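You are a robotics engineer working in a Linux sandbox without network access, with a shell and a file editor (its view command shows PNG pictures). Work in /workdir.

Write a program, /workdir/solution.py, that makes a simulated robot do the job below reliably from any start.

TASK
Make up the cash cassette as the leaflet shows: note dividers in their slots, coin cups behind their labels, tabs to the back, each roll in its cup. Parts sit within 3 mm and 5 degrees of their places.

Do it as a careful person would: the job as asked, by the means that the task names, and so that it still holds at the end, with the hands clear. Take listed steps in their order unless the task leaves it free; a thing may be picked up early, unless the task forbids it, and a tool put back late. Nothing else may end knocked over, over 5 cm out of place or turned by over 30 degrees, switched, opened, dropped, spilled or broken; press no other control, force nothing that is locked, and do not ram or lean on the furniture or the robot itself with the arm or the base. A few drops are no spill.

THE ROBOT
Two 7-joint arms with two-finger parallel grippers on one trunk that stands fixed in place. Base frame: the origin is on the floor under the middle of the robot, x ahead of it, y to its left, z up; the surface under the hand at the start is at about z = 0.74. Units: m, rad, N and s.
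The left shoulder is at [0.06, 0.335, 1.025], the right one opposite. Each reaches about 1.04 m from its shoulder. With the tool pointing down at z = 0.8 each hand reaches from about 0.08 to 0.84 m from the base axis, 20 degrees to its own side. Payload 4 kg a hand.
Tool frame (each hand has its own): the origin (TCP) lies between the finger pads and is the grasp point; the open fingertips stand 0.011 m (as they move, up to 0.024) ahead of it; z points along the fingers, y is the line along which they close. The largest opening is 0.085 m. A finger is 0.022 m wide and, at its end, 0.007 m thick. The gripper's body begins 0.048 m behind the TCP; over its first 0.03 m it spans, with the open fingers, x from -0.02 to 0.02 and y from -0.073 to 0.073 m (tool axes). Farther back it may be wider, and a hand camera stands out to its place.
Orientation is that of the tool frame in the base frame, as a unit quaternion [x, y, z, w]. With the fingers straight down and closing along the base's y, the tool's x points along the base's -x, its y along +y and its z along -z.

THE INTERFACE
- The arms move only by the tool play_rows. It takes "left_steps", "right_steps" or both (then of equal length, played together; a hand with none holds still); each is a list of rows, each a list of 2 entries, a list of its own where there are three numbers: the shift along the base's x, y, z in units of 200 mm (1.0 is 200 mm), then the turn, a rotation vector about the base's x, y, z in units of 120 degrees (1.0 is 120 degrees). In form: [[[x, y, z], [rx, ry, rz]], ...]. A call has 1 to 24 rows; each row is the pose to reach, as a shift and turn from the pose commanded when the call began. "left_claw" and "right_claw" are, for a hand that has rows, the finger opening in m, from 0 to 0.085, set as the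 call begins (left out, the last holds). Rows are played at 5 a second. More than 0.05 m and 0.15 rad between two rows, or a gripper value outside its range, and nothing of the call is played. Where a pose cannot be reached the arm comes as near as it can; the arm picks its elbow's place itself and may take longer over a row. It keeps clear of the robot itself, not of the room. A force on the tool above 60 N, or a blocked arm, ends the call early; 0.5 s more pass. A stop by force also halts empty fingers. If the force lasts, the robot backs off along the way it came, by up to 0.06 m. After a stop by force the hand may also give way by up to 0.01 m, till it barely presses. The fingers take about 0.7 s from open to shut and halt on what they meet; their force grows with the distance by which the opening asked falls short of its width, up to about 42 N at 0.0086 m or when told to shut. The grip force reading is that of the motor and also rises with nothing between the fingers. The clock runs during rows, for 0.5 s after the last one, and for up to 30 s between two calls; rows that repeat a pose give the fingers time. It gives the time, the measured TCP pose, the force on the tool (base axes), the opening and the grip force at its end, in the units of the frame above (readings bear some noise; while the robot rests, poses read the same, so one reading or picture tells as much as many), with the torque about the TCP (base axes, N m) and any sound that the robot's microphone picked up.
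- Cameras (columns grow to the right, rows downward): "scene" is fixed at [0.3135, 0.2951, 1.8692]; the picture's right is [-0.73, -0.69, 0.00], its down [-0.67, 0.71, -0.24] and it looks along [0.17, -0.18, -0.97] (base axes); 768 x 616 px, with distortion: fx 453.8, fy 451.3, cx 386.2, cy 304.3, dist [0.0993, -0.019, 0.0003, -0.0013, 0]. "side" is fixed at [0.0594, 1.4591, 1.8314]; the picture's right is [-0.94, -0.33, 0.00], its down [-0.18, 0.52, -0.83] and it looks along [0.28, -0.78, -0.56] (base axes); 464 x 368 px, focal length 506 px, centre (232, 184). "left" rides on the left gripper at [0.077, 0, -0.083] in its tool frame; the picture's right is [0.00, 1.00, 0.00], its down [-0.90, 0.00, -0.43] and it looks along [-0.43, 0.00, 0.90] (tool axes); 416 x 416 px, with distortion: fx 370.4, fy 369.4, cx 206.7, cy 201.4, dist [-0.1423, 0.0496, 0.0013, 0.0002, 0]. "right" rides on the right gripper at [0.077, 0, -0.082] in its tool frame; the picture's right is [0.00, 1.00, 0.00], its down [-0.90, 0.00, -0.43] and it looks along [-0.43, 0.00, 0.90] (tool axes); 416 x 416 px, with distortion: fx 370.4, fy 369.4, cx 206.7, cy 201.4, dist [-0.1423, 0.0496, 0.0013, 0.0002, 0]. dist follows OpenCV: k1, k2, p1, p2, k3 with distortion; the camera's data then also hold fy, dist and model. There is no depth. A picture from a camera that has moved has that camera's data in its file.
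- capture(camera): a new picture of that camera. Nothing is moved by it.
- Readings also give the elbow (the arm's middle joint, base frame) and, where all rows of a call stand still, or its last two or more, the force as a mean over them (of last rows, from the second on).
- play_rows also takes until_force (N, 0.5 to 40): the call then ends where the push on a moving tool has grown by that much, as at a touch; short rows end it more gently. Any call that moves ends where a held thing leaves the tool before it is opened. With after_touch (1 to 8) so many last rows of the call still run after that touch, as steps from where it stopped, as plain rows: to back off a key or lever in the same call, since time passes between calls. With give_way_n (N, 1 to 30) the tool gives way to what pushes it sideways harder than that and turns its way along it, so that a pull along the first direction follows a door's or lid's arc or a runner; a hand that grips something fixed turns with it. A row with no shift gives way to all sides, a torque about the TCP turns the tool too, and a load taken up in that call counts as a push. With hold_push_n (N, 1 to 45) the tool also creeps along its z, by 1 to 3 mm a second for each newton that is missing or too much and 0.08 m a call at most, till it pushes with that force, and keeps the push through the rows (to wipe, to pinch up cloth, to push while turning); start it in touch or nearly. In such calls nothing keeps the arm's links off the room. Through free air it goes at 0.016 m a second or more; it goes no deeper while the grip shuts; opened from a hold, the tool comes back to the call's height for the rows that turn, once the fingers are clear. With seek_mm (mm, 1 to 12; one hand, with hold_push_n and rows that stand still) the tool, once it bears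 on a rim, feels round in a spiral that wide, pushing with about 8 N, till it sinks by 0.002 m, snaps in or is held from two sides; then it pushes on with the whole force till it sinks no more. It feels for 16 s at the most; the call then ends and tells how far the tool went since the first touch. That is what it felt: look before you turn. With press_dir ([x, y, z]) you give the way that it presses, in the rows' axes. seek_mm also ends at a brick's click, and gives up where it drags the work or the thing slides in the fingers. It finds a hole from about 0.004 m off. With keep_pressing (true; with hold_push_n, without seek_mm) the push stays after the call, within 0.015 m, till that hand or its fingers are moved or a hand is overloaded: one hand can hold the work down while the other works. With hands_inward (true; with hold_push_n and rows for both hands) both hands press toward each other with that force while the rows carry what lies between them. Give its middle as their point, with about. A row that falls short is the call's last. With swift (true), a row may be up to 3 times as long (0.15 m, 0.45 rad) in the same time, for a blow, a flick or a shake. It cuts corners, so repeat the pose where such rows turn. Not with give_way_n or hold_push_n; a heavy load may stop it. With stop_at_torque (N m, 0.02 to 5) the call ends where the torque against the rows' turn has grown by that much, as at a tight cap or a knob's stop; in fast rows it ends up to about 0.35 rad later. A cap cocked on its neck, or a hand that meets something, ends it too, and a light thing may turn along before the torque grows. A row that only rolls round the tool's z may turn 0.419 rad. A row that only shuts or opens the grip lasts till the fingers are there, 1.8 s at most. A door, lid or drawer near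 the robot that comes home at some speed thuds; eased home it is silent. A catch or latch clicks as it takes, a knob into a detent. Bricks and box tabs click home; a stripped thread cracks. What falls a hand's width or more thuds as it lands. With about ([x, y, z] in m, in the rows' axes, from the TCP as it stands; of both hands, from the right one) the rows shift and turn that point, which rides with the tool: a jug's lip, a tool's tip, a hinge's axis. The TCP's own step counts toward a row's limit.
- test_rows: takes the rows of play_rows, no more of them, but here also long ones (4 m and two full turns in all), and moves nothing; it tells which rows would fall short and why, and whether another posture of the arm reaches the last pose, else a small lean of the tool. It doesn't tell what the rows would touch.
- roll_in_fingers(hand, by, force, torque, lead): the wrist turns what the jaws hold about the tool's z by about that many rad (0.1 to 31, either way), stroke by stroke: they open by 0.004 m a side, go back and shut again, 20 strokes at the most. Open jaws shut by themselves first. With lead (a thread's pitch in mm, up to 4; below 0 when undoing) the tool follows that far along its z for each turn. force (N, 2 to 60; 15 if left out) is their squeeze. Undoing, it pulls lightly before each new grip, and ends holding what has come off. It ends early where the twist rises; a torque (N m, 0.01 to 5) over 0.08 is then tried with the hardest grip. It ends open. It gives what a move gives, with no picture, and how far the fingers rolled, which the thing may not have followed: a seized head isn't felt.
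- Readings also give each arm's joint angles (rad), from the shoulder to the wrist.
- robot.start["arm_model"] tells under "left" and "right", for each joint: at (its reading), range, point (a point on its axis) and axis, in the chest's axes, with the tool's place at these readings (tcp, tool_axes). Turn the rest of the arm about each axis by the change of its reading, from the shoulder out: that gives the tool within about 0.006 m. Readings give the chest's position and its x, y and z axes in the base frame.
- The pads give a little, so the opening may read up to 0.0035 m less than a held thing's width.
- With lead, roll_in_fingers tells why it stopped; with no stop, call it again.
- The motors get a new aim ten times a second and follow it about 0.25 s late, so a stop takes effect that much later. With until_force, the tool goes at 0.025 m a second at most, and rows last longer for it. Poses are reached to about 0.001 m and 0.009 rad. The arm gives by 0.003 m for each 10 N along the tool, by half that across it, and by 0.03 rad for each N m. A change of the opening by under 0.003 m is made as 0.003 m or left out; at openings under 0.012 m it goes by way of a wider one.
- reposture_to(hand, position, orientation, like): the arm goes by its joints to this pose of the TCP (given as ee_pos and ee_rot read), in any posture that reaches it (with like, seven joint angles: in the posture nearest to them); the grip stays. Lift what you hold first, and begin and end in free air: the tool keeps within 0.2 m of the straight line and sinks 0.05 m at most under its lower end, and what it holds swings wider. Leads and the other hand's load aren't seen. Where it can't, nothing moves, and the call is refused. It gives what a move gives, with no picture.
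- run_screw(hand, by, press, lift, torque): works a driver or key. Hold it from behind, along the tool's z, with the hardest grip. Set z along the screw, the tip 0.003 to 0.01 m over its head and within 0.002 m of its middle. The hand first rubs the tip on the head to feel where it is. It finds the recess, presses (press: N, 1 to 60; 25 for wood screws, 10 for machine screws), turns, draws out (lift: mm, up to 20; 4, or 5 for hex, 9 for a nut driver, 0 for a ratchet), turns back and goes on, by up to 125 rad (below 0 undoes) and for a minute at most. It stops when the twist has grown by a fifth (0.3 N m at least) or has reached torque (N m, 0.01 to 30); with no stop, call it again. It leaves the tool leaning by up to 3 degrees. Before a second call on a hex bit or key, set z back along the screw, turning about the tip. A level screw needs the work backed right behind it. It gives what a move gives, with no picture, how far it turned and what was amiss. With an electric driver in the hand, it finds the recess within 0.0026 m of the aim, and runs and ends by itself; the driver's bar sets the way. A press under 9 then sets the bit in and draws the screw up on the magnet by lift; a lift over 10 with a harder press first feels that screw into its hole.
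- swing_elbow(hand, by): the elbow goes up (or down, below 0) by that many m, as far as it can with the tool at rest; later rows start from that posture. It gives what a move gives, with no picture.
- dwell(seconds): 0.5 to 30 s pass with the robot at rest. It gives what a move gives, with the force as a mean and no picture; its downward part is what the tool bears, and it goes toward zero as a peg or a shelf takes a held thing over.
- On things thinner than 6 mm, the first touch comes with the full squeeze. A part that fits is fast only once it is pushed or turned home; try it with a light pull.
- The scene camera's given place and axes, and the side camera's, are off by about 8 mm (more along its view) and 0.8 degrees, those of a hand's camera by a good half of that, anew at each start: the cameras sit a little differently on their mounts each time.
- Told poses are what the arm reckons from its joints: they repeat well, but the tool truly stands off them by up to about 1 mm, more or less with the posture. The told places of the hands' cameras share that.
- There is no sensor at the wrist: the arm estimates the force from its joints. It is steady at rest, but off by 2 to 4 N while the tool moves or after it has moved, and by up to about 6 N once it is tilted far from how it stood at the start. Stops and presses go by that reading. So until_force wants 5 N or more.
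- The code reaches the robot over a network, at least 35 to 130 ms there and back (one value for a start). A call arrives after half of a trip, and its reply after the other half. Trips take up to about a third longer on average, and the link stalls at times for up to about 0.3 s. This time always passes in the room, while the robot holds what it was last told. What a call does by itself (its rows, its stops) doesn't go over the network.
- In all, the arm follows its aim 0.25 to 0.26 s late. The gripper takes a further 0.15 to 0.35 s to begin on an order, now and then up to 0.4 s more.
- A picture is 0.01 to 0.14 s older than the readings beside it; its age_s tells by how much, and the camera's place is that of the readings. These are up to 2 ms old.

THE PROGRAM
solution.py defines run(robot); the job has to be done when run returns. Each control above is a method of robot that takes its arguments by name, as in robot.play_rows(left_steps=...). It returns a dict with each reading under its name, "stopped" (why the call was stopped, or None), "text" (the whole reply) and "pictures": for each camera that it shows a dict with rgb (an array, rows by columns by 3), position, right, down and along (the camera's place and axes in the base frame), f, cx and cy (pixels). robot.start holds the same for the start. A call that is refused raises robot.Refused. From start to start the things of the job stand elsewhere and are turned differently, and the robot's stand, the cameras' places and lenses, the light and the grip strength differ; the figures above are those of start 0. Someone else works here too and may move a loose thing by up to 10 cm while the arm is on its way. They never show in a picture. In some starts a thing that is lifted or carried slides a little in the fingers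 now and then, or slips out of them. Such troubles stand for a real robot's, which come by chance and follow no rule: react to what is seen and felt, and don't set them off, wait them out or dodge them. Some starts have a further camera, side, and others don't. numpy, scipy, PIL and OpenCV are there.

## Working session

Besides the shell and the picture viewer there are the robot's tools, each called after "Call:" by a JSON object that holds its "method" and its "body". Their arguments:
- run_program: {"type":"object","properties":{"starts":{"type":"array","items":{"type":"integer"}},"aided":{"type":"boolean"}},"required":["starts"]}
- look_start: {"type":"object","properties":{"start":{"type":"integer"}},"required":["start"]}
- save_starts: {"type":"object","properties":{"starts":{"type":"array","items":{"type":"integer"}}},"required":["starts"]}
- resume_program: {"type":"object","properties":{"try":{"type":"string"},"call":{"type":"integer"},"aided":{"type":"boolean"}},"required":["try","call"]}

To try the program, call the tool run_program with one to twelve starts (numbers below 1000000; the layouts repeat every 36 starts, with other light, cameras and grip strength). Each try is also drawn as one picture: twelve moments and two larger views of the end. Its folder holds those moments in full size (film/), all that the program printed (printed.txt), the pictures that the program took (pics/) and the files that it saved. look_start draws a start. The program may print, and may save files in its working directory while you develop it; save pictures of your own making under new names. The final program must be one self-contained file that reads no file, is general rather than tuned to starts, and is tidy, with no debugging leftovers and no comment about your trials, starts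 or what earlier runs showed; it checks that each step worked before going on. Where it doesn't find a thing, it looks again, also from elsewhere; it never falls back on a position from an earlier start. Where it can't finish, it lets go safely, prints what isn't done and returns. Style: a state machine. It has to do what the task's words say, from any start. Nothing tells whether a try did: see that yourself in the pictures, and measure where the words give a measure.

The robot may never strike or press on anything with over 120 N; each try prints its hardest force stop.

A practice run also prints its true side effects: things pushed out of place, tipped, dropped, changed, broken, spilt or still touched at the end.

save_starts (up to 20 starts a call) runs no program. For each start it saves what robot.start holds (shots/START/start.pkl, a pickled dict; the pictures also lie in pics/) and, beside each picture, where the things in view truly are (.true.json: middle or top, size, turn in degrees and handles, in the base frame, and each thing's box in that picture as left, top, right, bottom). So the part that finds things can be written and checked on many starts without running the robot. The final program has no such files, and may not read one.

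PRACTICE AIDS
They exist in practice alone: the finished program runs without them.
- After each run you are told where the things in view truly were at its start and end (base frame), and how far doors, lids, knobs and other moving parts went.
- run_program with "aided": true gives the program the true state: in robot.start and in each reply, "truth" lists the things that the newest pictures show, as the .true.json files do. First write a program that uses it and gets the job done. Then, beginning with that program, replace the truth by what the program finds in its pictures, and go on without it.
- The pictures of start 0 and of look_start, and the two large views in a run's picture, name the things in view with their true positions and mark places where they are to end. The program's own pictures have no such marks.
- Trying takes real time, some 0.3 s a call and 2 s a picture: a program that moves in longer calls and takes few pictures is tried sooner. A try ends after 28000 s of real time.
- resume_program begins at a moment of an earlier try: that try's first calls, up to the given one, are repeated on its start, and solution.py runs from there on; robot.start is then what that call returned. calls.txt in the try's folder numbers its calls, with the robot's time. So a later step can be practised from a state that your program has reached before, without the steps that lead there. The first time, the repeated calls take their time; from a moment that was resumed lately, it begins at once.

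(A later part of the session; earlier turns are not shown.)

```bash
cd /workdir; X=zzz W=140 dev/lg 017_start96 '' '5 CT CUP' | head -120
```

```text
 reposture left
 reposture right
 cal left [579.6 0. -0.1] [1.2 0.6 -6.1 -0.1 0.3 0.2] [96. 91. 84.] [0 1 2 3 4 5 6 7]
 cal right [579.4 -0. 0.1] [-0.7 -1.3 5.5 -0.1 0.2 0.1] [93. 89. 83.] [0 1 2 3 4 5 6 7]
 rack v18 [True] None ['']
 update v18 missing ['right note divider', 'middle note divider', 'left note divider', '1 euro roll']
 rack v19 [False] [809.2 -321.1 -128.6] ['']
 leaflet True [202.5 72.1 5.9]
 set_up>CHOOSE #39 cpu35.9 
RIGHT NOTE DIVIDER try 1 #39 t106
 rack v20 [False] [808.7 -321.7 -128.5] ['']
 plan>GRASP #41 r w3 tip[0 0 -1] z[0.3 0. -1.] cost0.5
 fingers 0: w 2.8 f 25 F [0.3 -0.4 1.4]
 carry>ALIGN #48 F[-1.9 -1. 0.6] w2.8
 anchor v22 q0.81 [0.2 0.4 -0.4 0.1 -0.2 0.]
 anchor v23 q0.96 [0. -0.2 0.1 0. -0.1 0.2]
 fit v23 q0.96 s0.74 tint0.60 d [0.6 -0.4 -0.2 -0.8 0. 0.1] 
 anchor v24 q0.87 [0.2 0. 0.1 0.1 -0.2 0.1]
 anchor v25 q1.00 [0.2 -0.2 -0.1 0. -0.1 0.1]
 fit v25 q0.94 s0.76 tint0.60 d [-0.1 0.2 0.2 0. -0.2 0.1] 
 lower>CHECK #60 F[-2.3 0.8 -1.7] w18.0
 anchor v26 q0.88 [0.3 -0.1 -0.1 0. -0.2 0.1]
 anchor v27 q0.94 [0.1 0.3 0.5 -0. -0. 0.1]
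 fit v27 q0.97 s0.96 tint0.67 d [0.2 -0.1 -0.1 -0.2 -0.2 0.1] 
 check>CHOOSE #62 off 0.1 mm 0.3 deg
MIDDLE NOTE DIVIDER try 1 #62 t148
 rack v28 [False] [808.5 -321.7 -128.5] ['']
 plan>GRASP #65 r w3 tip[0 0 0] z[0.4 0. -0.9] cost1.0
 fingers 0: w 2.8 f 26 F [0.5 -2.1 -0.3]
 carry>ALIGN #72 F[-1.6 -1.3 -1.] w2.8
 anchor v30 q0.79 [0.1 -0.1 0. 0. -0.2 0.]
 anchor v31 q0.94 [0. -0.2 0.3 0. -0.1 0.2]
 fit v31 q0.95 s0.72 tint0.66 d [0.1 -0.6 0.7 -0.6 0. 0.1] 
 anchor v32 q0.85 [0. -0.2 0.2 0. -0.2 0.]
 anchor v33 q1.00 [-0. 0. 0.3 -0. -0.1 0.2]
 fit v33 q0.94 s0.72 tint0.60 d [-0.2 0.1 -0.4 0.1 -0.3 0.] 
 lower>CHECK #84 F[-3.3 0.7 -1.4] w18.0
 anchor v34 q0.89 [0. -0.1 0.2 -0. -0.2 0.1]
 anchor v35 q0.98 [0.2 -0.1 0.3 -0. -0.1 0.2]
 fit v35 q0.98 s0.96 tint0.64 d [0. 0.3 -0. -0.2 0. -0.] 
 check>CHOOSE #86 off 0.3 mm 0.2 deg
LEFT NOTE DIVIDER try 1 #86 t197
 rack v36 [False] [808.9 -322.2 -128.3] ['']
 plan>GRASP #89 r w3 tip[0 0 2] z[0.5 0. -0.8] cost1.4
 fingers 0: w 2.8 f 26 F [-1.1 -1.9 -2.]
 carry>ALIGN #96 F[-2.1 -1.3 -1.6] w2.8
 anchor v38 q0.83 [0.1 0. 0.1 -0. -0.3 0.1]
 anchor v39 q0.92 [0.2 -0.4 0.3 -0. -0. 0.1]
 fit v39 q0.99 s0.68 tint0.77 d [0.3 -0. 0.5 -0.3 0.1 0.2] 
 anchor v40 q0.83 [0.2 -0.1 0.1 -0. -0.2 0.1]
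 anchor v41 q1.00 [0.1 -0.2 0.3 0. -0. 0.2]
 fit v41 q0.94 s0.68 tint0.62 d [-0.1 0.1 -0.1 -0.7 -0.1 -0.1] 
 lower>CHECK #108 F[-1.4 0.9 -0.6] w18.0
 anchor v42 q0.88 [0.2 -0.1 0.2 -0. -0.2 0.1]
 anchor v43 q1.00 [-0. -0.3 0.5 -0. -0. 0.1]
 fit v43 q0.98 s0.91 tint0.66 d [0.1 0.4 0.2 0.2 -0. 0.] 
 check>CHOOSE #110 off 0.5 mm 0.2 deg
1 CT CUP try 1 #110 t246
 fit v44 q0.97 s0.92 tint0.86 d [0.1 0.4 0. 0. 0. -0.1] 
 plan>GRASP #113 l w2 tip[0 -19 13] z[0. 0. -1.] cost0.5
 fingers 0: w 2.8 f 26 F [0.3 -0.5 1.5]
 carry>ALIGN #119 F[0.5 1.1 0.7] w2.8
 anchor v46 q0.70 [1. 0.1 -0.2 0.1 0. 0.2]
 WEAK CASSETTE v46 q0.23 [2.5 198.5 -0.9 -0.2 -0.2 -178.]
 WEAK CASSETTE v46 q0.28 [-8.3 178.4 -0. 0. 0. 3.3]
 WEAK CASSETTE v46 q0.00 [131.3 910.1 0. 0. 0. 160.1]
 WEAK CASSETTE v46 q0.27 [-25.5 220.6 0. 0. -0. 0.9]
 WEAK CASSETTE v46 q0.41 [-7.1 132.2 -0.3 0.1 -0. 0.2]
 WEAK CASSETTE v46 q0.21 [-23.5 269. 0.2 -0. -0. 8.7]
 anchor v46 q0.58 [0.7 88.1 -0. 0.2 -0. 0.1]
 WEAK CASSETTE v46 q0.23 [-30.1 301.6 0.2 0. 0. 2.3]
 anchor v46 q0.62 [0.8 44.1 0.1 0.3 -0.2 0.1]
 WEAK CASSETTE v46 q0.39 [-40.3 350.2 0.2 -0.1 -0.1 1.4]
 anchor v46 q0.69 [0.9 0. -0.2 0.2 -0. 0.1]
 anchor v47 q0.69 [0. 0.4 0.1 -0.1 -0.1 0.1]
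 fit v47 q0.97 s0.63 tint0.42 d [0. 0.2 0.1 -0.1 0.4 -0.1] 
 anchor v48 q0.66 [0.4 0.2 -0.1 0.1 0. 0.1]
 WEAK CASSETTE v48 q0.00 [88.2 827.6 0. 0. 0. 150.1]
 WEAK CASSETTE v48 q0.25 [-5.2 127.1 1.5 0.2 0. -179.8]
 WEAK CASSETTE v48 q0.00 [-23.2 653.9 0. -0. -0. -169.9]
 WEAK CASSETTE v48 q0.27 [3.9 68.2 -0. -0. 0.1 179.7]
 WEAK CASSETTE v48 q0.24 [-6.4 172. 0.3 -0. -0. -179.5]
 WEAK CASSETTE v48 q0.24 [5.9 27.9 0.2 -0. -0. 179.9]
 WEAK CASSETTE v48 q0.24 [-7.1 215.5 0.4 0.1 0. -179.3]
 WEAK CASSETTE v48 q0.20 [-4.9 -16.6 -0.1 0. -0. -179.5]
 WEAK CASSETTE v48 q0.26 [0.4 260. -0.3 -0.1 -0. -179.]
 WEAK CASSETTE v48 q0.24 [6.3 -47.9 0.4 0.1 0.2 -179.8]
 WEAK CASSETTE v48 q0.21 [-18.3 301.3 0. 0.1 -0. 179.7]
 anchor v49 q0.88 [-0. 0.3 -0.1 -0.1 -0. 0.1]
 fit v49 q0.95 s0.59 tint0.29 d [-0.2 -0.3 -0.1 -0. -0. 0.1] 
 lower>CHECK #129 F[0.2 1. -0.2] w12.8
 anchor v50 q0.73 [-0.1 0.3 -0. 0.2 -0. 0.1]
 anchor v51 q0.80 [-0.2 0.1 0.2 -0.1 -0.1 0.]
 fit v51 q0.97 s0.84 tint0.61 d [0. -0.5 0.2 -0.2 -0.2 0.] 
 check>CHOOSE #131 off 0.2 mm 0.3 deg
2 CT CUP try 1 #131 t301
 fit v52 q1.00 s0.93 tint0.97 d [-0.2 0.3 0. 0. 0. -0.] 
 plan>GRASP #134 l w2 tip[0 -19 13] z[0. 0. -1.] cost0.4
 fingers 0: w 2.8 f 26 F [-1. 0.5 0.2]
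 carry>ALIGN #141 F[0.8 0.4 0.6] w2.8
 anchor v54 q0.71 [-0.5 0. 0.1 0.1 0. 0.1]
 anchor v55 q0.79 [-0.1 0.3 -0.2 -0.1 -0. 0.]
 fit v55 q0.81 s0.67 tint0.70 d [-0.7 0. 0.6 -0.3 0.4 -0.1] 
 anchor v56 q0.63 [-0.5 0.2 0. -0. -0. 0.1]
 WEAK CASSETTE v56 q0.20 [-1.6 115.5 0.5 0.2 0.2 -90.4]
 anchor v56 q0.61 [-0.7 88.2 -0. 0. 0. 0.1]
 anchor v56 q0.62 [-0.9 88.4 0. 0. 0. 0.2]
 anchor v56 q0.60 [-0.7 132.1 0. 0. 0. 0.1]
 anchor v56 q0.59 [-0.6 44.1 -0.2 -0. 0.1 0.1]
 WEAK CASSETTE v56 q0.45 [-0.3 175.8 0. 0. -0. -0.1]
 anchor v56 q0.62 [-0.5 0.2 0. -0. -0. 0.1]
 WEAK CASSETTE v56 q0.37 [-0.8 220.3 0.1 -0. -0.1 0.1]
 anchor v56 q0.64 [-0.6 -43.9 -0.1 -0. 0. 0.]
 WEAK CASSETTE v56 q0.27 [-0.9 270.1 0.1 -0. 0. -0.]
 anchor v56 q0.62 [-0.4 -87.9 0. 0. -0. 0.]
 anchor v57 q0.88 [0. 0.4 -0.2 -0. -0. 0.]
 fit v57 q0.93 s0.59 tint0.69 d [0.5 -0.1 -0.2 -0. -0. 0.1] 
 lower>CHECK #151 F[-0.2 -0.4 0.3] w12.8
 anchor v58 q0.72 [-0.3 0.1 0. 0.1 0. 0.1]
 anchor v59 q0.84 [-0.1 0.1 -0. -0.1 -0. 0.]
```

```bash
cd /workdir; cat src/60_scene.py
```

```text
# ---------------------------------------------------------------- what is known of the table

TABLE_TOP = np.array([box(-2000, 2000, -2000, 2000, -100, 0)])
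WORKPLACE = np.array([box(-200, 400, -800, 800, -100, 300)])
MAT_CELL = np.array([box(-55, 55, -26, 26, 0, 10), box(-24, 24, -10.3, 10.3, 10, 13)])
ON_MAT = 9.7 * MM
SNUG = np.array([2 * MM, 2 * MM, 1.5 * MM, 0.4 * DEG, 0.4 * DEG, 0.4 * DEG])
NUDGE = np.array([5 * MM, 5 * MM, 0, 0, 0, 1.5 * DEG])
WHOLE_BAYS = [shift(y=bays * 44 * MM) for bays in both_ways(1, 2, 3, 4)]  # so shifted, it looks much the same


def on_table(pose):
    return shift(*pose[:2, 3], TABLE) @ turn(z=heading(pose))


def loaded_rack(slots):
    return Solid([*RACK.boxes, *(carry(slot, DIVIDER.boxes[0]) for slot in slots)])


class Scene:
    def __init__(self, cassette, bays):
        self.cassette = self.middle = cassette
        dividers = [Divider(name, cassette @ shift(SLOT_MIDDLE * MM, y * MM, (FLOOR + 24) * MM))
                    for name, y in zip(("right", "middle", "left"), SLOT_SIDES[::-1])]
        cups = [Cup(coin, cassette @ shift(BAY_MIDDLE * MM, BAY_SIDES[bay] * MM, FLOOR * MM))
                for coin, bay in enumerate(bays)]
        self.things = dividers + cups + [Roll(coin, cup) for coin, cup in enumerate(cups)]
        self.racked = dict(zip(dividers, RACK_SLOTS))
        self.rack = self.rack_home = None
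        self.mat = []
        self.leaflet = LEAFLET * (2, 1.5, 1), self._leaflet_at(0.17, 0, 0)  # till it is found, all the room it may take

    def _leaflet_at(self, ahead, aside, angle):
        return self.middle @ shift(ahead, aside) @ turn(z=angle) @ turn(y=LEAFLET_LEAN)

    def find_leaflet(self, views):
        """Find it by its pattern of dark drawings; True where that is clear."""
        pattern = np.vstack([DRAWINGS, PAPER])
        is_paper = np.arange(len(pattern)) >= len(DRAWINGS)

        def mismatch(place, coarse=False):
            points, total = carry(self._leaflet_at(*place), pattern), 0
            for view in views:
                pixels = view.project(points)
                seen = ((pixels > 0) & (pixels < view.size)).all(1) if coarse else view.shows(points)
                if seen.mean() > 0.4:
                    total -= np.corrcoef(view.colours(pixels[seen]).min(1), is_paper[seen])[0, 1]
            return np.nan_to_num(total) / len(views)

        places = itertools.product(np.arange(0.17, 0.36, 0.015), np.arange(-0.24, 0.25, 0.015), np.arange(-30, 31, 6) * DEG)
        rough = min(places, key=lambda place: mismatch(place, True))
        best = minimize(mismatch, rough, method="Nelder-Mead",
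                        options={"initial_simplex": rough + np.eye(4, 3) * (0.01, 0.01, 3 * DEG)})
        if best.fun < -0.85:
            self.leaflet = LEAFLET, self._leaflet_at(*best.x)
        return best.fun < -0.85

    def parts(self, *without):
        """The shapes that may hide something, with their poses."""
        parts = [(thing.shape, thing.pose) for thing in self.things
                 if thing.pose is not None and not (thing.stray and thing.missing) and thing not in without]
        if self.rack is not None and RACK not in without:
            parts.append((RACK, self.rack))
        return parts if CASSETTE in without else parts + [(CASSETTE, self.cassette)]

    def bulk(self, *without, leaflet=True):
        """All that a hand has to keep clear of."""
        return Bulk([(shape.boxes, pose) for shape, pose in self.parts(*without)]
                    + [(MAT_CELL, pose) for pose in self.mat]
                    + [(TABLE_TOP, self.middle)] + [self.leaflet] * leaflet)

    def _sight_cassette(self, view, span=NUDGE):
        return locate([view], CASSETTE, on_table(self.cassette), span, self.parts(CASSETTE), SNUG, 2)

    def move_cassette(self, pose):
        change, self.cassette = pose @ inverse(self.cassette), pose
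        for thing in self.things:
            thing.seat = change @ thing.seat
            if thing.seated:
                thing.pose = change @ thing.pose

    def _seek_cassette(self, view):
        """Fits of the cassette, with all that sits in it, wherever it may be in the view."""
        known, fits = self.cassette, []
        for fit in cassette_sightings(view):
            self.move_cassette(fit.pose)
            fits.append(self._sight_cassette(view))
        self.move_cassette(known)
        return [fit for fit in fits if fit.quality > 0.7 and fit.share > 0.15]

    def follow_cassette(self, close, wide):
        """Find the cassette in a wide view, then more exactly in a close one; the wide one is shifted to agree."""
        usual = np.median(wide.mount.offsets[-7:], 0)
        wide.told = frame(usual) @ wide.told
        rough = self._sight_cassette(wide)
        if rough.quality < 0.7:
            rough = max([rough, *self._seek_cassette(wide)], key=lambda fit: fit.quality)
        if rough.quality < 0.5:
            return False
        self.move_cassette(rough.pose)
        fine = self._sight_cassette(close, NUDGE / 2)
        if fine.quality > 0.5 and near(fine.pose, rough.pose, 4 * MM, 1.2 * DEG):
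            self.move_cassette(fine.pose)
            wide.told = fine.pose @ inverse(rough.pose) @ wide.told
            wide.mount.offsets.append(usual + (fine.pose - rough.pose)[:3, 3])
        return True

    def update(self, view, things):
        """Follow those of the things that should show in the view, and look for the missing ones."""
        if any(thing in self.racked for thing in things):
            self.follow_rack(view)
        things = [thing for thing in things if thing not in self.racked and not thing.stray]
        for thing in things:
            if thing.pose is not None and view.shows(carry(thing.pose, thing.shape.core)).all():
                fit = thing.fit([view], thing.rivals(thing.pose), FLAT * 0.6, self.parts(thing))
                thing.missing = fit.quality < thing.sure - 0.08 or thing.tint([view], fit.pose) < 0.25
                if not thing.missing:
                    thing.pose = fit.pose
        sightings = [(merit, thing, pose) for thing in things if thing.missing
                     for merit, pose in self._sightings(view, thing)]
        for _, thing, pose in sorted(sightings, key=lambda sighting: -sighting[0]):
            if thing.missing and self._is_vacant(thing, pose):
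                if isinstance(thing, Roll) and thing.pose is None:
                    self.mat.append(on_table(pose))
                thing.pose, thing.missing = pose, False

    def _sightings(self, view, thing):
        stance = raised(thing.stance, TABLE + ON_MAT * isinstance(thing, Roll) - thing.foot(thing.stance))
        known = [(other.shape, other.pose) for other in self.things if not other.missing]
        for pose in candidates(view, thing.shape, thing.colour, stance, 5, thing.turns, known):
            fit = thing.fit([view], thing.rivals(pose), FLAT * 0.7, known)
            tint = thing.tint([view], fit.pose)
            if fit.quality > thing.sure and fit.share > 0.7 and tint > 0.3 and thing.is_laid_out(view, fit.pose):
                yield fit.quality * (0.5 + tint), fit.pose

    def survey(self, views, wanted):
        """From views of one spot, see how the wanted thing and all others there lie; gives those things."""
        fit = locate(views, CASSETTE, on_table(self.cassette), NUDGE, self.parts(CASSETTE), SNUG)
        if fit.quality > 0.6 and fit.share > 0.2:
            self.move_cassette(fit.pose)
        if self.rack is not None:
            fit = locate(views, loaded_rack(self.racked.values()), self.rack, FLAT, self.parts(RACK, *self.racked))
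            if fit.quality > 0.6 and fit.share > 0.4:
                self.move_rack(fit.pose)
        things = [wanted] + [thing for thing in self.things if thing is not wanted and thing not in self.racked
                             and thing.pose is not None and thing.is_in_view(views)]
        for thing in things:
            self._examine(views, thing)
        return things

    def _examine(self, views, thing):
        fit = self._follow(views, thing)
        if fit.quality < (0.9 if thing.stray else thing.sure):
            fit = max([fit, *self._discover(views, thing)], key=lambda fit: fit.quality)
        thing.missing = fit.quality < (0.7 if thing.missing else 0.5)
        upset = (thing.missing or thing.stray or thing.seated
                 or not any(near(twin, thing.pose, 3 * MM, 4 * DEG) for twin in thing.twins(fit.pose)))
        if upset and not thing.missing:
            thing.pose = thing.twins(fit.pose)[0]
        thing.seated = thing.is_home()
        thing.stray = upset and not thing.seated

    def _follow(self, views, thing):
        if thing.pose is None:
            return Fit(None)
        fit = self._polish(views, thing, (thing.variants if thing.stray else thing.rivals)(thing.pose))
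        return fit if self._is_likely(views, thing, fit, 0.4) else Fit(None)

    def _polish(self, views, thing, poses):
        return thing.proven(views, thing.fit(views, poses, FREE * 0.3, self.parts(thing), 3), self.parts(thing))

    def _discover(self, views, thing):
        others = self.parts(thing)
        poses = (pose for pose in ranked_guesses(views, thing.shape, thing.colour, thing.guesses(views))
                 if self._is_vacant(thing, pose))
        seats = [other.seat for other in self.things if type(other) is type(thing) and not other.seated]
        fits = [thing.fit(views, [pose], FREE * 0.4, others) for pose in distinct(poses, 30, 8 * MM, 14 * DEG)]
        fits += [thing.fit(views, [seat], thing.play, others, 1, SNUG / 2) for seat in seats]
        fits = sorted((fit for fit in fits if self._is_likely(views, thing, fit)), key=lambda fit: -fit.quality)
        fits = [self._polish(views, thing, [pose]) for fit in fits[:3] for pose in thing.variants(fit.pose)]
        return [fit for fit in fits if fit.quality > 0.7 and self._is_likely(views, thing, fit)
                and thing.has_own_print(views, fit.pose, others)]

    def _is_likely(self, views, thing, fit, strictness=1.0):
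        """Whether enough of it shows, in its colour, where nothing else is."""
        fixed = Bulk([(CASSETTE.boxes, self.cassette), (TABLE_TOP, self.middle)])
        return (fit.share > 0.45 * strictness and thing.tint(views, fit.pose) > thing.coloured * strictness
                and fixed.room(thing.shape.boxes, fit.pose) > -7 * MM and self._is_vacant(thing, fit.pose))

    def is_barred(self, thing):
        """Whether a stray thing lies over its seat."""
        return any(Bulk([(other.shape.boxes, other.pose)]).room(thing.shape.boxes, thing.seat, UP * 0.1) < MM
                   for other in self.things if other.stray and not other.missing and other is not thing)

    def is_on_table(self, pose, margin=0.0):
        return inside([carry(inverse(self.middle), pose[:3, 3])], WORKPLACE, -margin)[0]

    def _is_vacant(self, thing, pose):
        """Whether the place is on the table and not taken; a roll may lie in a cup."""
        return self.is_on_table(pose) and not any(
            inside(carry(inverse(other.pose) @ pose, thing.shape.core), other.shape.body[None], MM).mean() > 0.35
            for other in self.things
            if not other.missing and other is not thing and {type(thing), type(other)} != {Cup, Roll})

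    def move_rack(self, pose):
        self.rack = pose
        self.rack_home = pose if self.rack_home is None else self.rack_home
        for divider, slot in self.racked.items():
            divider.pose = pose @ slot

    def follow_rack(self, view):
        """Find the rack by its outline with the dividers that stand in it."""
        shape, others = loaded_rack(self.racked.values()), self.parts(RACK, *self.racked)
        fits = [] if self.rack is None else [locate([view], shape, self.rack, FLAT, others)]
        if not fits or fits[0].quality < 0.72:
            fits += [locate([view], shape, pose, FLAT * 0.7, others)
                     for pose in candidates(view, shape, DARK, shift(z=TABLE) @ HALF_TURN, 5, 18, others)]
        fits = [fit for fit in fits if fit.share > 0.7 and fit.quality > 0.6]
        for divider in self.racked:
            divider.missing = not fits
        if fits:
            self.move_rack(max(fits, key=lambda fit: fit.quality).pose)


def cassette_sightings(view):
    span = np.array([15 * MM, 15 * MM, 15 * MM, 0, 0, 6 * DEG])
    fits = [locate([view], CASSETTE, pose, span, slack=FREE)
            for pose in candidates(view, CASSETTE, DARK, shift(z=TABLE), 3, 36, tile=140)]
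    if fits:
        best = max(fits, key=lambda fit: fit.quality)
        fits += [locate([view], CASSETTE, best.pose @ slip, span / 2, slack=FREE) for slip in WHOLE_BAYS]
    return fits


def find_cassette(view):
    fits = [fit for fit in cassette_sightings(view) if fit.quality > 0.55 and fit.share > 0.4]
    return max(fits, key=lambda fit: fit.quality).pose if fits else None


def white_of(view, cassette):
    """The colour of white: its cast from the cassette's grey floor, its brightness from the table."""
    floor = carry(cassette, lattice(box(0, 100, -160, 160, FLOOR, FLOOR), (9, 15, 1)))
    grey = np.median(view.colours(view.project(floor)), 0)
    return (grey * np.percentile((view.rgb / grey).max(2), 90)).astype(np.float32)


def read_labels(views, cassette):
    """For each coin its bay. The labels have the cups' colours; of the two pale ones, 1 ct has dark print."""
    costs = []
    for label in LABELS:
        points = carry(cassette, lattice(label, (9, 21, 1)))
        paper = np.abs(np.arange(len(points)) % 21 - 10) > 8
        view = max(views, key=lambda view: view.shows(points).mean() - apart(view.pose, cassette)[0] / 10)
        rgb = view.colours(view.project(points)) / view.mount.white
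        hue, saturation, _ = cv2.cvtColor(rgb.mean(0)[None, None], cv2.COLOR_RGB2HSV)[0, 0]
        ink = rgb.mean(1).reshape(9, 21)[2:7, 4:17].mean() / rgb[paper].mean() - 1
        costs.append([saturation * 5 + ink, saturation * 5 - ink]
                     + [abs(wrap(hue - np.mean(hues), 360)) / 30 * min(saturation * 5, 1) for hues in HUES])
    return linear_sum_assignment(np.transpose(costs))[1]
```

```bash
cd /workdir; X=zzz W=140 dev/lg 017_start96 '5 CT CUP' '20 CT CUP' | grep -v -E "WEAK CASSETTE v[0-9]+ q0\.[0-3]" | head -90
```

```text
5 CT CUP try 1 #153 t350
 fit v60 q1.00 s0.93 tint1.00 d [-0.1 0.1 0. 0. 0. 0.] 
 plan>GRASP #156 l w2 tip[0 -19 13] z[0. 0. -1.] cost0.4
 fingers 0: w 2.8 f 26 F [0.2 0.6 1.]
 carry>ALIGN #162 F[0.1 0.5 0.] w2.8
 anchor v62 q0.68 [0.2 -0.1 -0. 0. -0.1 0.]
 anchor v62 q0.57 [-0. 88.1 0.2 0.1 -0.1 0.1]
 WEAK CASSETTE v62 q0.44 [0.1 131.9 0.1 0.1 -0. 0.]
 anchor v62 q0.55 [0.1 44. -0.2 0. 0. 0.1]
 anchor v62 q0.67 [0.2 -0.1 -0. 0. -0.1 0.]
 anchor v62 q0.64 [0.2 -44. -0.2 0.1 -0. 0.1]
 anchor v62 q0.71 [0.3 -88.1 -0.1 -0. -0. 0.]
 anchor v63 q0.67 [0.3 -87.5 0.2 0. -0.1 0.1]
 fit v63 q0.87 s0.67 tint1.00 d [-0.4 0.2 0.1 -0.6 0.3 0.2] 
 align>CARRY #165 cpu8.1 
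 #167 STOP None | left hand out of reach, approached as far as the arm can: row 8 (row 8: the arm would meet the other arm; short by 0.015 m
 carry>SET_DOWN #167 F[0.4 0.5 0.7] w2.8
 #168 STOP None | left hand out of reach, approached as far as the arm can: row 5 (row 5: the arm would meet the other arm; short by 0.004 m
 feel stop: off [0.6 0.1 74.8] F [2.1 -0.2 1.] w 2.8
 set_down>CHOOSE #170 
5 CT CUP try 2 #170 t393
 survey v64 5 ct cup MISSING
 survey v64 1 ct cup stray [-71. 236. 38.] up[-0. -0.2 1.] q0.83 
 survey v64 2 ct cup stray [-71. 198. 35.] up[-0. 0. 1.] q0.98 
 survey v67 5 ct cup stray [-71. 115. 39.] up[-0. -0.4 0.9] q0.95 
 survey v70 5 ct cup stray [-71. 115. 39.] up[-0. -0.4 0.9] q0.98 
 hunt>PLAN #189 cpu166.2 
 plan>GRASP #189 l w2 tip[54 0 33] z[0. 0. -1.] cost1.0
 fingers 0: w 2.8 f 26 F [-0.8 0.8 2.5]
 carry>ALIGN #195 F[-0.1 -0.1 1.2] w2.8
 anchor v74 q0.65 [0.2 -88.1 0.4 0.1 -0.2 0.1]
 anchor v75 q0.70 [0.2 -87.8 -0.1 0.1 -0.1 0.1]
 fit v75 q0.83 s0.87 tint1.00 d [0.3 0.2 0.1 0. -0.1 -0.2] 
 WEAK CASSETTE v76 q0.53 [0.2 -88. 0.2 0.1 -0.1 0.]
 WEAK CASSETTE v76 q0.40 [0.2 43.7 0.3 0.2 0.1 -0.]
 WEAK CASSETTE v76 q0.46 [-1.4 185.8 0.2 -0.1 -0. 1.]
 anchor v76 q0.56 [0.2 -0.1 0.2 0. -0.1 0.]
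 WEAK CASSETTE v76 q0.54 [0.1 -44. -0.5 -0.1 0.2 0.1]
 anchor v77 q0.65 [0.2 -88.1 -0.1 0. -0. 0.]
 fit v77 q0.96 s0.84 tint1.00 d [0.3 -0.3 0.4 0. -0.1 -0.1] 
 lower>CHECK #205 F[-0.3 1.1 1.2] w12.8
 anchor v78 q0.66 [0.2 -88.2 0.2 0. -0.2 0.]
 WEAK CASSETTE v78 q0.55 [-0.1 43.9 -0.2 -0. -0. 0.1]
 anchor v79 q0.80 [0.5 -87.7 -0.3 0.1 -0. 0.]
 fit v79 q0.83 s0.84 tint1.00 d [0.1 0.5 0.2 0.2 0. -0.] 
 check>CHOOSE #207 cpu8.5 off 0.2 mm 0.2 deg
1 CT CUP try 2 #207 t529
 survey v80 1 ct cup stray [-71. 242. 34.] up[-0. 0. 1.] q0.93 
 hunt>PLAN #214 cpu3.2 
 plan>GRASP #214 l w2 tip[54 0 29] z[0. 0. -1.] cost1.0
 fingers 0: w 3.2 f 26 F [0.6 0.5 1.1]
 carry>ALIGN #220 F[-0.1 0.4 -0.1] w2.8
 anchor v84 q0.66 [0.4 -87.8 -0.1 -0. -0. 0.1]
 WEAK CASSETTE v85 q0.51 [0.5 -87.9 -0.1 0. -0. 0.1]
 fit v85 q0.80 s0.86 tint0.72 d [1.1 -0.8 1.1 0. -0.3 0.2] 
 anchor v86 q0.57 [0.4 -87.8 0. -0. -0.1 0.1]
 anchor v87 q0.69 [0.1 -88.3 -0.1 -0. -0.1 -0.]
 fit v87 q0.88 s0.84 tint0.58 d [-0.1 -0.1 -0.2 0.2 0.1 0.1] 
 lower>CHECK #230 F[1.1 0.2 -1.] w12.8
 anchor v88 q0.73 [0.3 -87.9 -0. -0. -0.1 0.]
 WEAK CASSETTE v89 q0.50 [0.2 -87.7 -0.1 0. -0. 0.1]
 fit v89 q0.96 s0.84 tint0.41 d [-0.4 0.5 0.3 0.2 0.2 0.] 
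 check>CHOOSE #232 off 0.3 mm 0.3 deg
2 CT CUP try 2 #232 t601
 survey v90 2 ct cup stray [-71. 198. 34.] up[-0. 0. 1.] q0.94 
 hunt>PLAN #239 cpu3.1 
 plan>GRASP #239 l w2 tip[54 0 29] z[0. 0. -1.] cost1.0
 fingers 0: w 2.8 f 26 F [1.6 -0.9 1.5]
 carry>ALIGN #245 F[-0.6 0.2 -0.1] w2.8
 anchor v94 q0.68 [0.3 -88.2 -0.2 0. -0.1 0.1]
 anchor v95 q0.57 [0.2 -87.8 -0.2 0.1 -0.1 0.1]
 fit v95 q0.76 s0.87 tint1.00 d [0.1 -0.7 0.8 -0.2 0.5 0.6] 
 anchor v96 q0.59 [0.2 -88.4 -0.2 0. -0.1 0.]
 anchor v97 q0.84 [0.2 -88. -0.1 0. -0. 0.]
 fit v97 q0.91 s0.83 tint0.95 d [1.2 -0.3 0.9 0.4 -0.9 -0.5] 
 anchor v98 q0.65 [1.9 -86.8 -1.3 0.3 -0.1 0.]
 WEAK CASSETTE v98 q0.47 [1.7 102.9 0. 0.3 0.1 0.2]
 WEAK CASSETTE v98 q0.48 [1.9 45.4 -0.6 0.4 -0.1 0.]
 WEAK CASSETTE v98 q0.46 [1.8 89.5 -1.2 0. -0.1 0.2]
 anchor v98 q0.60 [2. 1.4 -1.5 0.1 -0.3 0.1]
 WEAK CASSETTE v98 q0.40 [1.4 143. -0.6 0.1 0. 0.4]
 anchor v98 q0.59 [2. -42.7 -1.2 0.4 -0.2 0.]
 anchor v98 q0.67 [2. -86.9 -1.5 0.2 -0.2 -0.1]
 WEAK CASSETTE v98 q0.52 [2. -131.1 -1.3 0.1 -0.1 -0.]
 anchor v99 q0.92 [0.3 -87.8 -0. 0. -0. 0.1]
 fit v99 q0.70 s0.84 tint0.97 d [0.1 -0. 0.3 -0.2 -0.2 -0.3] 
 lower>CHECK #259 F[0.2 -0.5 -0.3] w12.8
 anchor v100 q0.69 [-0. -87.8 0.3 0. -0.1 -0.]
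 WEAK CASSETTE v100 q0.42 [0.1 107.1 0.7 0.3 0.1 -0.1]
 anchor v101 q0.76 [0.4 -87.8 -0.4 0. 0. 0.]
```

```bash
cd /workdir; cat src/80_job.py
```

```text
# ---------------------------------------------------------------- the state machine

class State(Enum):
    SET_UP = auto()
    CHOOSE = auto()
    FIND = auto()
    HUNT = auto()
    PLAN = auto()
    PULL_RACK = auto()
    DRAG = auto()
    GRASP = auto()
    CARRY = auto()
    HAND_OVER = auto()
    ALIGN = auto()
    LOWER = auto()
    SET_DOWN = auto()
    CHECK = auto()
    RETURN_RACK = auto()
    INSPECT = auto()
    FINISH = auto()
    DONE = auto()


MOST_TRIES = 12
SIDESTEPS = np.array([0, 0, 0.7, -0.7, 1.4, -1.4]) * MM  # for each attempt at a seat
CASSETTE_SPOTS = [(0.58, 0.0), (0.5, 0.15), (0.5, -0.15), (0.66, 0.0)]
CALIBRATION_VIEWS = [  # x and y of the spot on the cassette, distance, spin, pitch
    (-0.08, 0.06, 0.28, 70, 0), (-0.08, 0.06, 0.26, 0, 0), (-0.08, 0.06, 0.28, -100, 0),
    (-0.08, -0.06, 0.22, 0, 30), (0.04, 0.06, 0.26, 0, 30)]
SEARCH_SPOTS = {"left": [(0.0, 0.36), (0.12, 0.36), (-0.08, 0.5), (0.1, 0.55), (-0.08, 0.25), (0.0, 0.05)],
                "right": [(-0.04, -0.32), (0.17, -0.31), (-0.06, -0.47), (0.12, -0.48), (0.05, -0.22), (0.0, -0.05)]}


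class Job:
    def __init__(self, robot):
        readings = dict(robot.start)
        self.robot = robot
        self.arms = {name: Arm(robot, name, readings) for name in ("left", "right")}
        self.arm = self.arms["right"]
        self.scene = self.thing = self.plan = self.shove = self.drag = None
        self.views = []               # in which the thing was last found
        self.grip = None              # the tool's pose in the frame of the thing that it holds
        self.blocked = self.inspections = self.pushes = 0

    def run(self):
        state = State.SET_UP
        while state is not State.DONE:
            state = getattr(self, "on_" + state.name.lower())()

    # ------------------------------------------------------------ moving and looking

    def other(self, arm):
        return self.arms["left" if arm.name == "right" else "right"]

    def travel(self, arm, goal, height=CLEAR_HEIGHT, **options):
        """Go up, across and down, round the front of the leaflet."""
        start, end = at_least(arm.pose, height), at_least(goal, height)
        return arm.move(start, *(round_leaflet(arm, self.scene, start, end) if self.scene else []), end, goal, **options)

    def park(self, arm):
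        if apart(arm.pose, arm.rest)[0] > 0.02:
            self.travel(arm, arm.rest)
        if arm.is_twisted():
            arm.straighten(arm.rest)

    def use(self, arm):
        self.park(self.other(arm))
        self.arm = arm

    def look_at(self, arm, target, distance, slant=(0, 5), spin=0):
        """A picture from about that far, the line of sight turned from plumb by so many degrees about x and y."""
        bulk = Bulk([self.scene.leaflet, (hand_boxes(WIDE), self.other(arm).pose)])
        options = [(abs(aside) / 15 + abs(ahead) / 25 + abs(more) / 60 + farther / 0.05,
                    arm.viewpoint(target, distance + farther, turn(*np.add(slant, (aside, -ahead)) * DEG)
                                  @ attitude((spin + more) * DEG, PLUMB)))
                   for aside, ahead, more, farther in itertools.product(
                       (0, 10, -10), range(-20, 41, 10), (0, 30, -30), (0, 0.05, 0.12))]
        poses = [pose for _, pose in sorted(options, key=lambda option: option[0] + arm.strain(option[1]))]
        pose = next((pose for pose in poses if bulk.room(
            hand_boxes(WIDE), raised(pose, -0.03), UP * 0.09, enough=0.02) > 0.015), poses[0])
        if not near(arm.pose, pose, 0.01, 3 * DEG):
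            self.travel(arm, pose, claw=WIDE)
        view = arm.look()
        view.cover(hand_boxes(self.other(arm).opening), self.other(arm).pose)
        return view

    def survey(self, thing, spot, distance=0.27):
        """Look at a spot from three sides, for the thing and whatever else lies there."""
        aside = spot[1] - self.scene.middle[1, 3]
        self.use(self.other(self.arm) if aside * self.arm.side < -0.12 else self.arm)
        self.views = [self.look_at(self.arm, np.r_[spot[:2], TABLE + 0.025], distance, slant)
                      for slant in ((-21, 12), (0, -20), (21, 12))]
        return self.scene.survey(self.views, thing)

    def search(self, arm, things, distance=0.43):
        """Look over the table from one spot after another until none of the things is missing."""
        for x, y in SEARCH_SPOTS[arm.name]:
            if any(thing.missing for thing in things):
                self.use(arm)
                self.scene.update(self.look_at(arm, carry(self.scene.middle, (x, y, 0.02)), distance), things)

    def calibrate_camera(self, arm):
        """Find the cassette, and by views of it how the hand's camera sits; gives its pose and its labels."""
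        for x, y in CASSETTE_SPOTS:
            self.travel(arm, arm.viewpoint(np.array([x, y, TABLE + 0.02]), 0.46, attitude(0, PLUMB)), claw=WIDE)
            views = [arm.look()]
            cassette = find_cassette(views[0])
            if cassette is None:
                continue
            cassette = on_table(cassette)
            for x, y, distance, spin, pitch in CALIBRATION_VIEWS:
                spot = carry(cassette, (x, y * arm.side, 0.02))
                self.travel(arm, arm.viewpoint(spot, distance, attitude(spin * DEG * arm.side, pitch * DEG)))
                views.append(arm.look())
            span = np.array([20 * MM, 20 * MM, 10 * MM, 0, 0, 1.5 * DEG])
            fits = [locate([view], CASSETTE, cassette, span, slack=FREE) for view in views]
            for _ in range(2):
                cassette = calibrate(views, [fit.pose for fit in fits])
                fits = [refine([view], CASSETTE, cassette, FREE) for view in views]
            qualities = [refine(views, CASSETTE, cassette @ slip, SNUG / 10).quality for slip in [np.eye(4), *WHOLE_BAYS]]
            if qualities[0] > max(0.55, *qualities[1:]):
                arm.mount.white = white_of(views[0], cassette)
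                return cassette, read_labels(views, cassette)
            arm.mount = Mount()
        return None, None

    def look_for_leaflet(self, arm):
        for sides, slant in (((0.1, -0.02), 45), ((0.2, 0.1), 35), ((-0.02, -0.14), 35)):
            if self.scene.find_leaflet([self.look_at(arm, carry(self.scene.middle, (0.34, y, 0.17)), 0.52, (0, -slant))
                                        for y in sides]):
                return

    def look_at_seat(self, aside=0):
        """A picture from the working hand, and one from the side; none where the cassette isn't found."""
        helper = self.other(self.arm)
        side = self.look_at(helper, np.r_[self.thing.seat[:2, 3], TABLE + 0.065], 0.31 + 0.07 * aside,
                            (-47 * helper.side, -15 * aside), 90 * helper.side)
        views = [self.arm.look(), side]
        return views if self.scene.follow_cassette(*views) else []

    # ------------------------------------------------------------ holding

    def holds(self, plan=None):
        plan = plan or self.plan
        return max(plan.grasp.width - 5 * MM, 0.8 * MM) < plan.arm.opening < plan.grasp.width + 3 * MM

    def measure_grip(self, views, looseness=1):
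        """See where the thing sits in the fingers; it slides mostly in the plane of the pads."""
        thing, across = self.thing, np.abs(self.grip[:3, 1]) > 0.7
        span = np.r_[10 * MM * ~across, 10 * DEG * across]
        play = np.r_[1.5 * MM * across, 0.8 * DEG * ~across] * looseness
        thing.pose = self.arm.pose @ inverse(self.grip)
        poses = [thing.pose @ turn(x=skew * DEG) for skew in (both_ways(0, 8, 16, 24) if self.plan.grasp.grope else [0])]
        others = self.scene.parts(thing)
        fit = thing.proven(views, thing.fit(views, poses, span, others, 3, play), others)
        if fit.quality < 0.7:
            far = thing.proven(views, thing.fit(views, poses, span * 2.5, others, 5, play), others)
            fit = far if far.quality > max(fit.quality + 0.05, 0.65) else fit
        if fit.quality > 0.5:
            thing.pose, self.grip = fit.pose, inverse(fit.pose) @ self.arm.pose
        return fit.quality > 0.5

    def let_go(self, back=UP * 0.02):
        self.arm.set_fingers(self.plan.grasp.opening)
        clear = frame(back) @ self.arm.pose
        self.arm.move(clear, at_least(clear, CLEAR_HEIGHT + 0.02), pace=STEADY)

    # ------------------------------------------------------------ the states

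    def on_set_up(self):
        for arm in self.arms.values():
            arm.straighten(arm.rest)
        for arm in self.arms.values():
            self.use(arm)
            cassette, bays = self.calibrate_camera(arm)
            if cassette is None:
                return State.FINISH
            if not self.scene:
                self.scene = Scene(cassette, bays)
                self.look_for_leaflet(arm)
            arm.offset = (self.scene.middle - cassette)[:3, 3]
            self.search(arm, [thing for thing in self.scene.things if thing.hand == arm.name])
        return State.CHOOSE

    def on_choose(self):
        """Take the things in the leaflet's order; one that can't be got at waits for the others of its kind."""
        last = self.thing
        if isinstance(last, Roll) and last.seated and last.centrings < 3 and np.linalg.norm(last.way_to_middle()) > 2.3 * MM:
            last.centrings += 1
            self.drag = plan_drag([self.arms[last.hand]], last, last.way_to_middle(), self.scene.bulk(last))
            return State.DRAG if self.drag else State.CHOOSE
        undone = [thing for thing in self.scene.things if not thing.seated]
        if not undone or any(thing.tries >= MOST_TRIES for thing in undone):
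            return State.RETURN_RACK
        self.thing = min((thing for thing in undone if type(thing) is type(undone[0])), key=lambda thing: thing.postponed)
        self.thing.tries += 1
        return State.HUNT if self.thing.stray else State.FIND

    def on_find(self):
        """Look for a thing that is expected to rest as it was laid out."""
        scene, thing, arm = self.scene, self.thing, self.arms[self.thing.hand]
        for distance in (0.43, 0.43, 0.33):
            self.search(arm, [thing], distance)
            if not thing.missing:
                self.use(arm)
                self.views = [self.look_at(arm, thing.middle(thing.pose), 0.24)]
                scene.update(self.views[0], [other for other in scene.things if not other.seated
                                             and (other.pose is None or apart(other.pose, thing.pose)[0] < 0.2)])
            if not thing.missing:
                return State.PLAN
        return State.HUNT

    def on_hunt(self):
        """Look for a thing that may lie anyhow: where it was last seen, round there, then everywhere."""
        scene, thing = self.scene, self.thing
        scene.racked.pop(thing, None)
        thing.stray = True
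        spots = [carry(scene.middle, (x, y, 0)) for x, y in itertools.product((-0.07, 0.07, 0.2), np.arange(-4, 5) * 0.15)]
        looks = [(spot, 0.3) for spot in spots]
        if thing.pose is not None:
            last = thing.middle(thing.pose)
            looks = [(last, 0.27), (last, 0.36)] + sorted(looks, key=lambda look: np.linalg.norm(look[0] - last))
        for spot, distance in looks:
            self.survey(thing, spot, distance)
            if not thing.missing and (distance > 0.27 or np.linalg.norm((thing.middle(thing.pose) - spot)[:2]) > 0.06):
                self.survey(thing, thing.middle(thing.pose))
            if not thing.missing:
                return State.CHOOSE if thing.seated else State.PLAN
        thing.tries += MOST_TRIES // 2
        return State.CHOOSE

    def on_plan(self):
        scene, thing, arms = self.scene, self.thing, [self.arm, self.other(self.arm)]
        if not scene.is_barred(thing):
            planner = plan_unracking if thing in scene.racked else plan_move
            self.plan = None if thing.stray else planner(self.arm, thing, thing.pose, [*thing.grasps()], scene.bulk(thing))
            if not self.plan and thing in scene.racked:
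                self.shove = plan_pull(self.arm, scene)
                if self.shove:
                    return State.PULL_RACK
            self.plan = self.plan or plan_recovery(arms, thing, scene)
            if self.plan:
                thing.pose = self.plan.pose
                return State.GRASP
            self.drag = None if thing in scene.racked else plan_freeing(arms, thing, scene)
            if self.drag:
                return State.DRAG
        thing.postponed += 1
        return State.CHOOSE

    def drive_rack(self, shove):
        start = shove.path[0]
        self.travel(self.arm, raised(start, HOVER), claw=shove.opening)
        if self.arm.feel(raised(start, 8 * MM)):
            self.arm.feel(start, pace=CREEP)
        short = self.arm.pose[2, 3] - start[2, 3]
        if short < 4 * MM:
            self.arm.feel(*(raised(tool, short) for tool in shove.path[1:]), force=15.0)
        self.scene.move_rack(on_table(self.arm.pose @ inverse(shove.path[-1]) @ shove.end))
        back = self.arm.pose @ inverse(shove.path[1]) @ start
        self.arm.move(back, at_least(back, CLEAR_HEIGHT), pace=STEADY)
        self.scene.follow_rack(self.look_at(self.arm, self.scene.rack[:3, 3], 0.27))

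    def on_pull_rack(self):
        self.drive_rack(self.shove)
        return State.CHOOSE

    def on_drag(self):
        thing, arm, tool = self.thing, self.drag.arm, self.drag.tool
        self.use(arm)
        if self.travel(arm, raised(tool, HOVER), CLEAR_HEIGHT + 0.06, claw=0.0) and arm.feel(raised(tool, 5 * MM)):
            arm.feel(raised(tool, -10 * MM), pace=CREEP)
            pressed = raised(arm.pose, -1.5 * MM)
            arm.move(pressed, pace=CREEP)
            arm.feel(frame(self.drag.stroke + unit(self.drag.stroke) * MM) @ pressed, pace=CREEP, force=15.0)
        arm.move(raised(arm.pose, 5 * MM), at_least(arm.pose, CLEAR_HEIGHT + 0.02), pace=STEADY)
        if thing.seated:
            arm.set_fingers(WIDE)
            return State.CHECK
        thing.stray = True
        return State.CHOOSE

    def look_again(self):
        """From just above the thing, correct its pose; False where it doesn't lie as it was thought to."""
        scene, thing, last = self.scene, self.thing, self.arm.look()
        shape, poses, others, span = thing.shape, thing.rivals(thing.pose), scene.parts(thing), FLAT * 0.3
        if thing.stray:
            poses, span = [thing.pose], FREE * thing.freedom * 0.15
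        if thing in scene.racked:
            shape, poses, others = loaded_rack(scene.racked.values()), [scene.rack], scene.parts(RACK, *scene.racked)
        fits = [locate([*self.views, last], shape, pose, span, others) for pose in poses]
        fit = max(fits, key=lambda fit: fit.quality)
        if refine([last], shape, fit.pose, SNUG / 2, others).quality < 0.45 - 0.04 * (thing.tries - 1):
            return False
        thing.pose = fit.pose @ inverse(poses[0]) @ thing.pose
        return fit is fits[0]

    def on_grasp(self):
        thing, plan = self.thing, self.plan
        arm, grasp = plan.arm, plan.grasp
        self.use(arm)
        if not self.travel(arm, frame(plan.back) @ plan.tool, CLEAR_HEIGHT + 0.06 * thing.stray, claw=grasp.opening):
            thing.misgrasps.append(plan.tool)
            return State.CHOOSE
        if not self.look_again():
            return State.CHOOSE
        tool = thing.pose @ grasp.pose
        if arm.feel(frame(plan.back * 0.8) @ tool, tool) or apart(arm.pose, tool)[0] < grasp.spare:
            if grasp.grope:
                arm.feel(tool @ shift(z=grasp.grope), pace=CREEP)
            arm.set_fingers(0.0)
            if self.holds():
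                self.grip, self.blocked = inverse(thing.pose) @ arm.pose, 0
                return State.CARRY
        self.let_go(plan.back)
        thing.misgrasps.append(tool)
        thing.stray = thing.stray or len(thing.misgrasps) > 1 + (thing in self.scene.racked)
        return State.CHOOSE

    def on_carry(self):
        arm, thing, relay = self.arm, self.thing, self.plan.relay
        route = plan_route(arm, self.scene, thing, self.grip, [[relay.pose]] if relay else thing.routes(thing.seat))
        if relay:
            route.append(relay.pose @ self.grip)
        self.scene.racked.pop(thing, None)
        if arm.feel(raised(arm.pose, 0.02), force=20.0) and arm.move(*route, pace=STEADY, swift=True) and self.holds():
            return State.HAND_OVER if relay else State.ALIGN
        if self.holds():
            thing.misgrasps.append(self.plan.tool)
        return State.SET_DOWN

    def on_hand_over(self):
        giver, thing, relay = self.arm, self.thing, self.plan.relay
        taker, hover = relay.arm, shift(z=-HOVER)
        self.travel(taker, relay.tool @ hover @ hover, claw=relay.grasp.opening)
        for _ in range(5):
            views = [giver.look(), taker.look()]
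            for view, arm in zip(views, (taker, giver)):
                view.cover(hand_boxes(arm.opening), arm.pose)
            if not (self.holds() and self.measure_grip(views, 3)):
                break
            tool = thing.pose @ relay.grasp.pose
            if near(taker.pose, tool @ hover, 6 * MM, 5 * DEG) and taker.feel(tool @ hover, tool):
                taker.set_fingers(0.0)
                if self.holds(relay):
                    self.let_go((thing.pose @ inverse(self.plan.pose))[:3, :3] @ self.plan.back * 1.5)
                    self.use(taker)
                    self.plan, self.grip = relay, relay.grasp.pose
                    return State.CARRY
                taker.set_fingers(relay.grasp.opening)
            taker.move(tool @ hover, pace=STEADY)
        taker.move(taker.pose @ hover, pace=STEADY)
        self.use(giver)
        return State.SET_DOWN

    def way_in(self):
        """The tool's poses from above the seat down to where the thing is let go."""
        thing = self.thing
        height = release_height(self.scene.bulk(thing), grasping_boxes(self.plan.grasp), thing.seat @ self.grip, 0.1)
        height = np.clip(height, 0.5 * MM, thing.drop + 6 * MM)
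        steps = thing.entry(self.blocked)
        return [thing.seat @ shift(y=SIDESTEPS[self.blocked]) @ step @ self.grip
                for step in (at_least(steps[0], height + 3 * MM), *steps[1:], shift(*steps[-1][:2, 3], height))]

    def on_align(self):
        arm = self.arm
        for look in range(4):
            views = self.look_at_seat(look // 2)
            if not self.holds():
                return State.SET_DOWN
            if not views:
                continue
            seen = self.measure_grip(views)
            mouth = self.way_in()[0]
            if np.linalg.norm((mouth - arm.pose)[:2, 3]) > 0.05:
                return State.CARRY
            there = near(arm.pose, mouth, 2 * MM, 2 * DEG)
            arm.feel(at_least(arm.pose, mouth[2, 3]), at_least(mouth, arm.pose[2, 3]), mouth)
            if there and seen:
                break
        return State.LOWER if views else State.SET_DOWN

    def on_lower(self):
        arm, (mouth, *steps, last) = self.arm, self.way_in()
        if self.holds() and (not steps or (arm.feel(steps[0], pace=CREEP) and arm.move(*steps[1:], pace=CREEP))):
            arm.feel(last, pace=CREEP * 1.5)
        if not self.holds():
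            return State.SET_DOWN
        if arm.pose[2, 3] < max(last[2, 3] + 3 * MM, (self.thing.seat @ self.grip)[2, 3] + 11 * MM):
            self.let_go()
            return State.CHECK
        self.blocked += 1
        if self.blocked == len(SIDESTEPS):
            return State.SET_DOWN
        arm.move(at_least(arm.pose, mouth[2, 3] + 8 * MM), pace=SLOW)
        return State.ALIGN

    def on_set_down(self):
        """The thing has slipped out, or can't be brought farther: then it is lowered till it rests."""
        arm, thing = self.arm, self.thing
        if self.holds():
            arm.feel(raised(arm.pose, TABLE - thing.foot(arm.pose @ inverse(self.grip))))
        thing.pose, thing.missing, thing.stray = arm.pose @ inverse(self.grip), True, True
        self.let_go()
        return State.CHOOSE

    def on_check(self):
        thing = self.thing
        thing.pose, thing.stray, thing.seated = thing.seat, False, False
        views = self.look_at_seat()
        if views:
            fit = thing.fit(views, thing.rivals(thing.seat), thing.play, self.scene.parts(thing), 1, SNUG / 2)
            fit = thing.proven(views, fit, self.scene.parts(thing))
            if fit.quality > 0.75 and thing.tint(views, fit.pose) > thing.coloured / 2:
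                thing.pose = fit.pose
                thing.seated = thing.is_home()
        return State.CHOOSE if thing.seated else State.HUNT

    def on_return_rack(self):
        scene = self.scene
        if scene.rack is None or self.pushes == 3 or rack_astray(scene, scene.rack) < 0.5:
            return State.INSPECT
        self.pushes += 1
        self.use(self.arms["right"])
        scene.follow_rack(self.look_at(self.arm, scene.rack[:3, 3], 0.27))
        shove = plan_push(self.arm, scene)
        if shove:
            self.drive_rack(shove)
        return State.RETURN_RACK

    def on_inspect(self):
        """Look once more at all that has been seated."""
        self.inspections += 1
        seated = unseen = [thing for thing in self.scene.things if thing.seated]
        while unseen:
            group = [thing.seat[:3, 3] for thing in unseen if apart(thing.seat, unseen[0].seat)[0] < 0.135]
            seen = self.survey(unseen[0], np.mean(group, 0), 0.29)
            unseen = [thing for thing in unseen if thing not in seen]
        return State.FINISH if self.inspections == 3 or all(thing.seated for thing in seated) else State.CHOOSE

    def on_finish(self):
        for arm in (self.arm, self.other(self.arm)):
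            self.park(arm)
        undone = [thing.name for thing in self.scene.things if not thing.seated] if self.scene else ["everything"]
        print("Not done: " + ", ".join(undone) if undone else "The cassette is made up.")
        return State.DONE


def run(robot):
    Job(robot).run()
```

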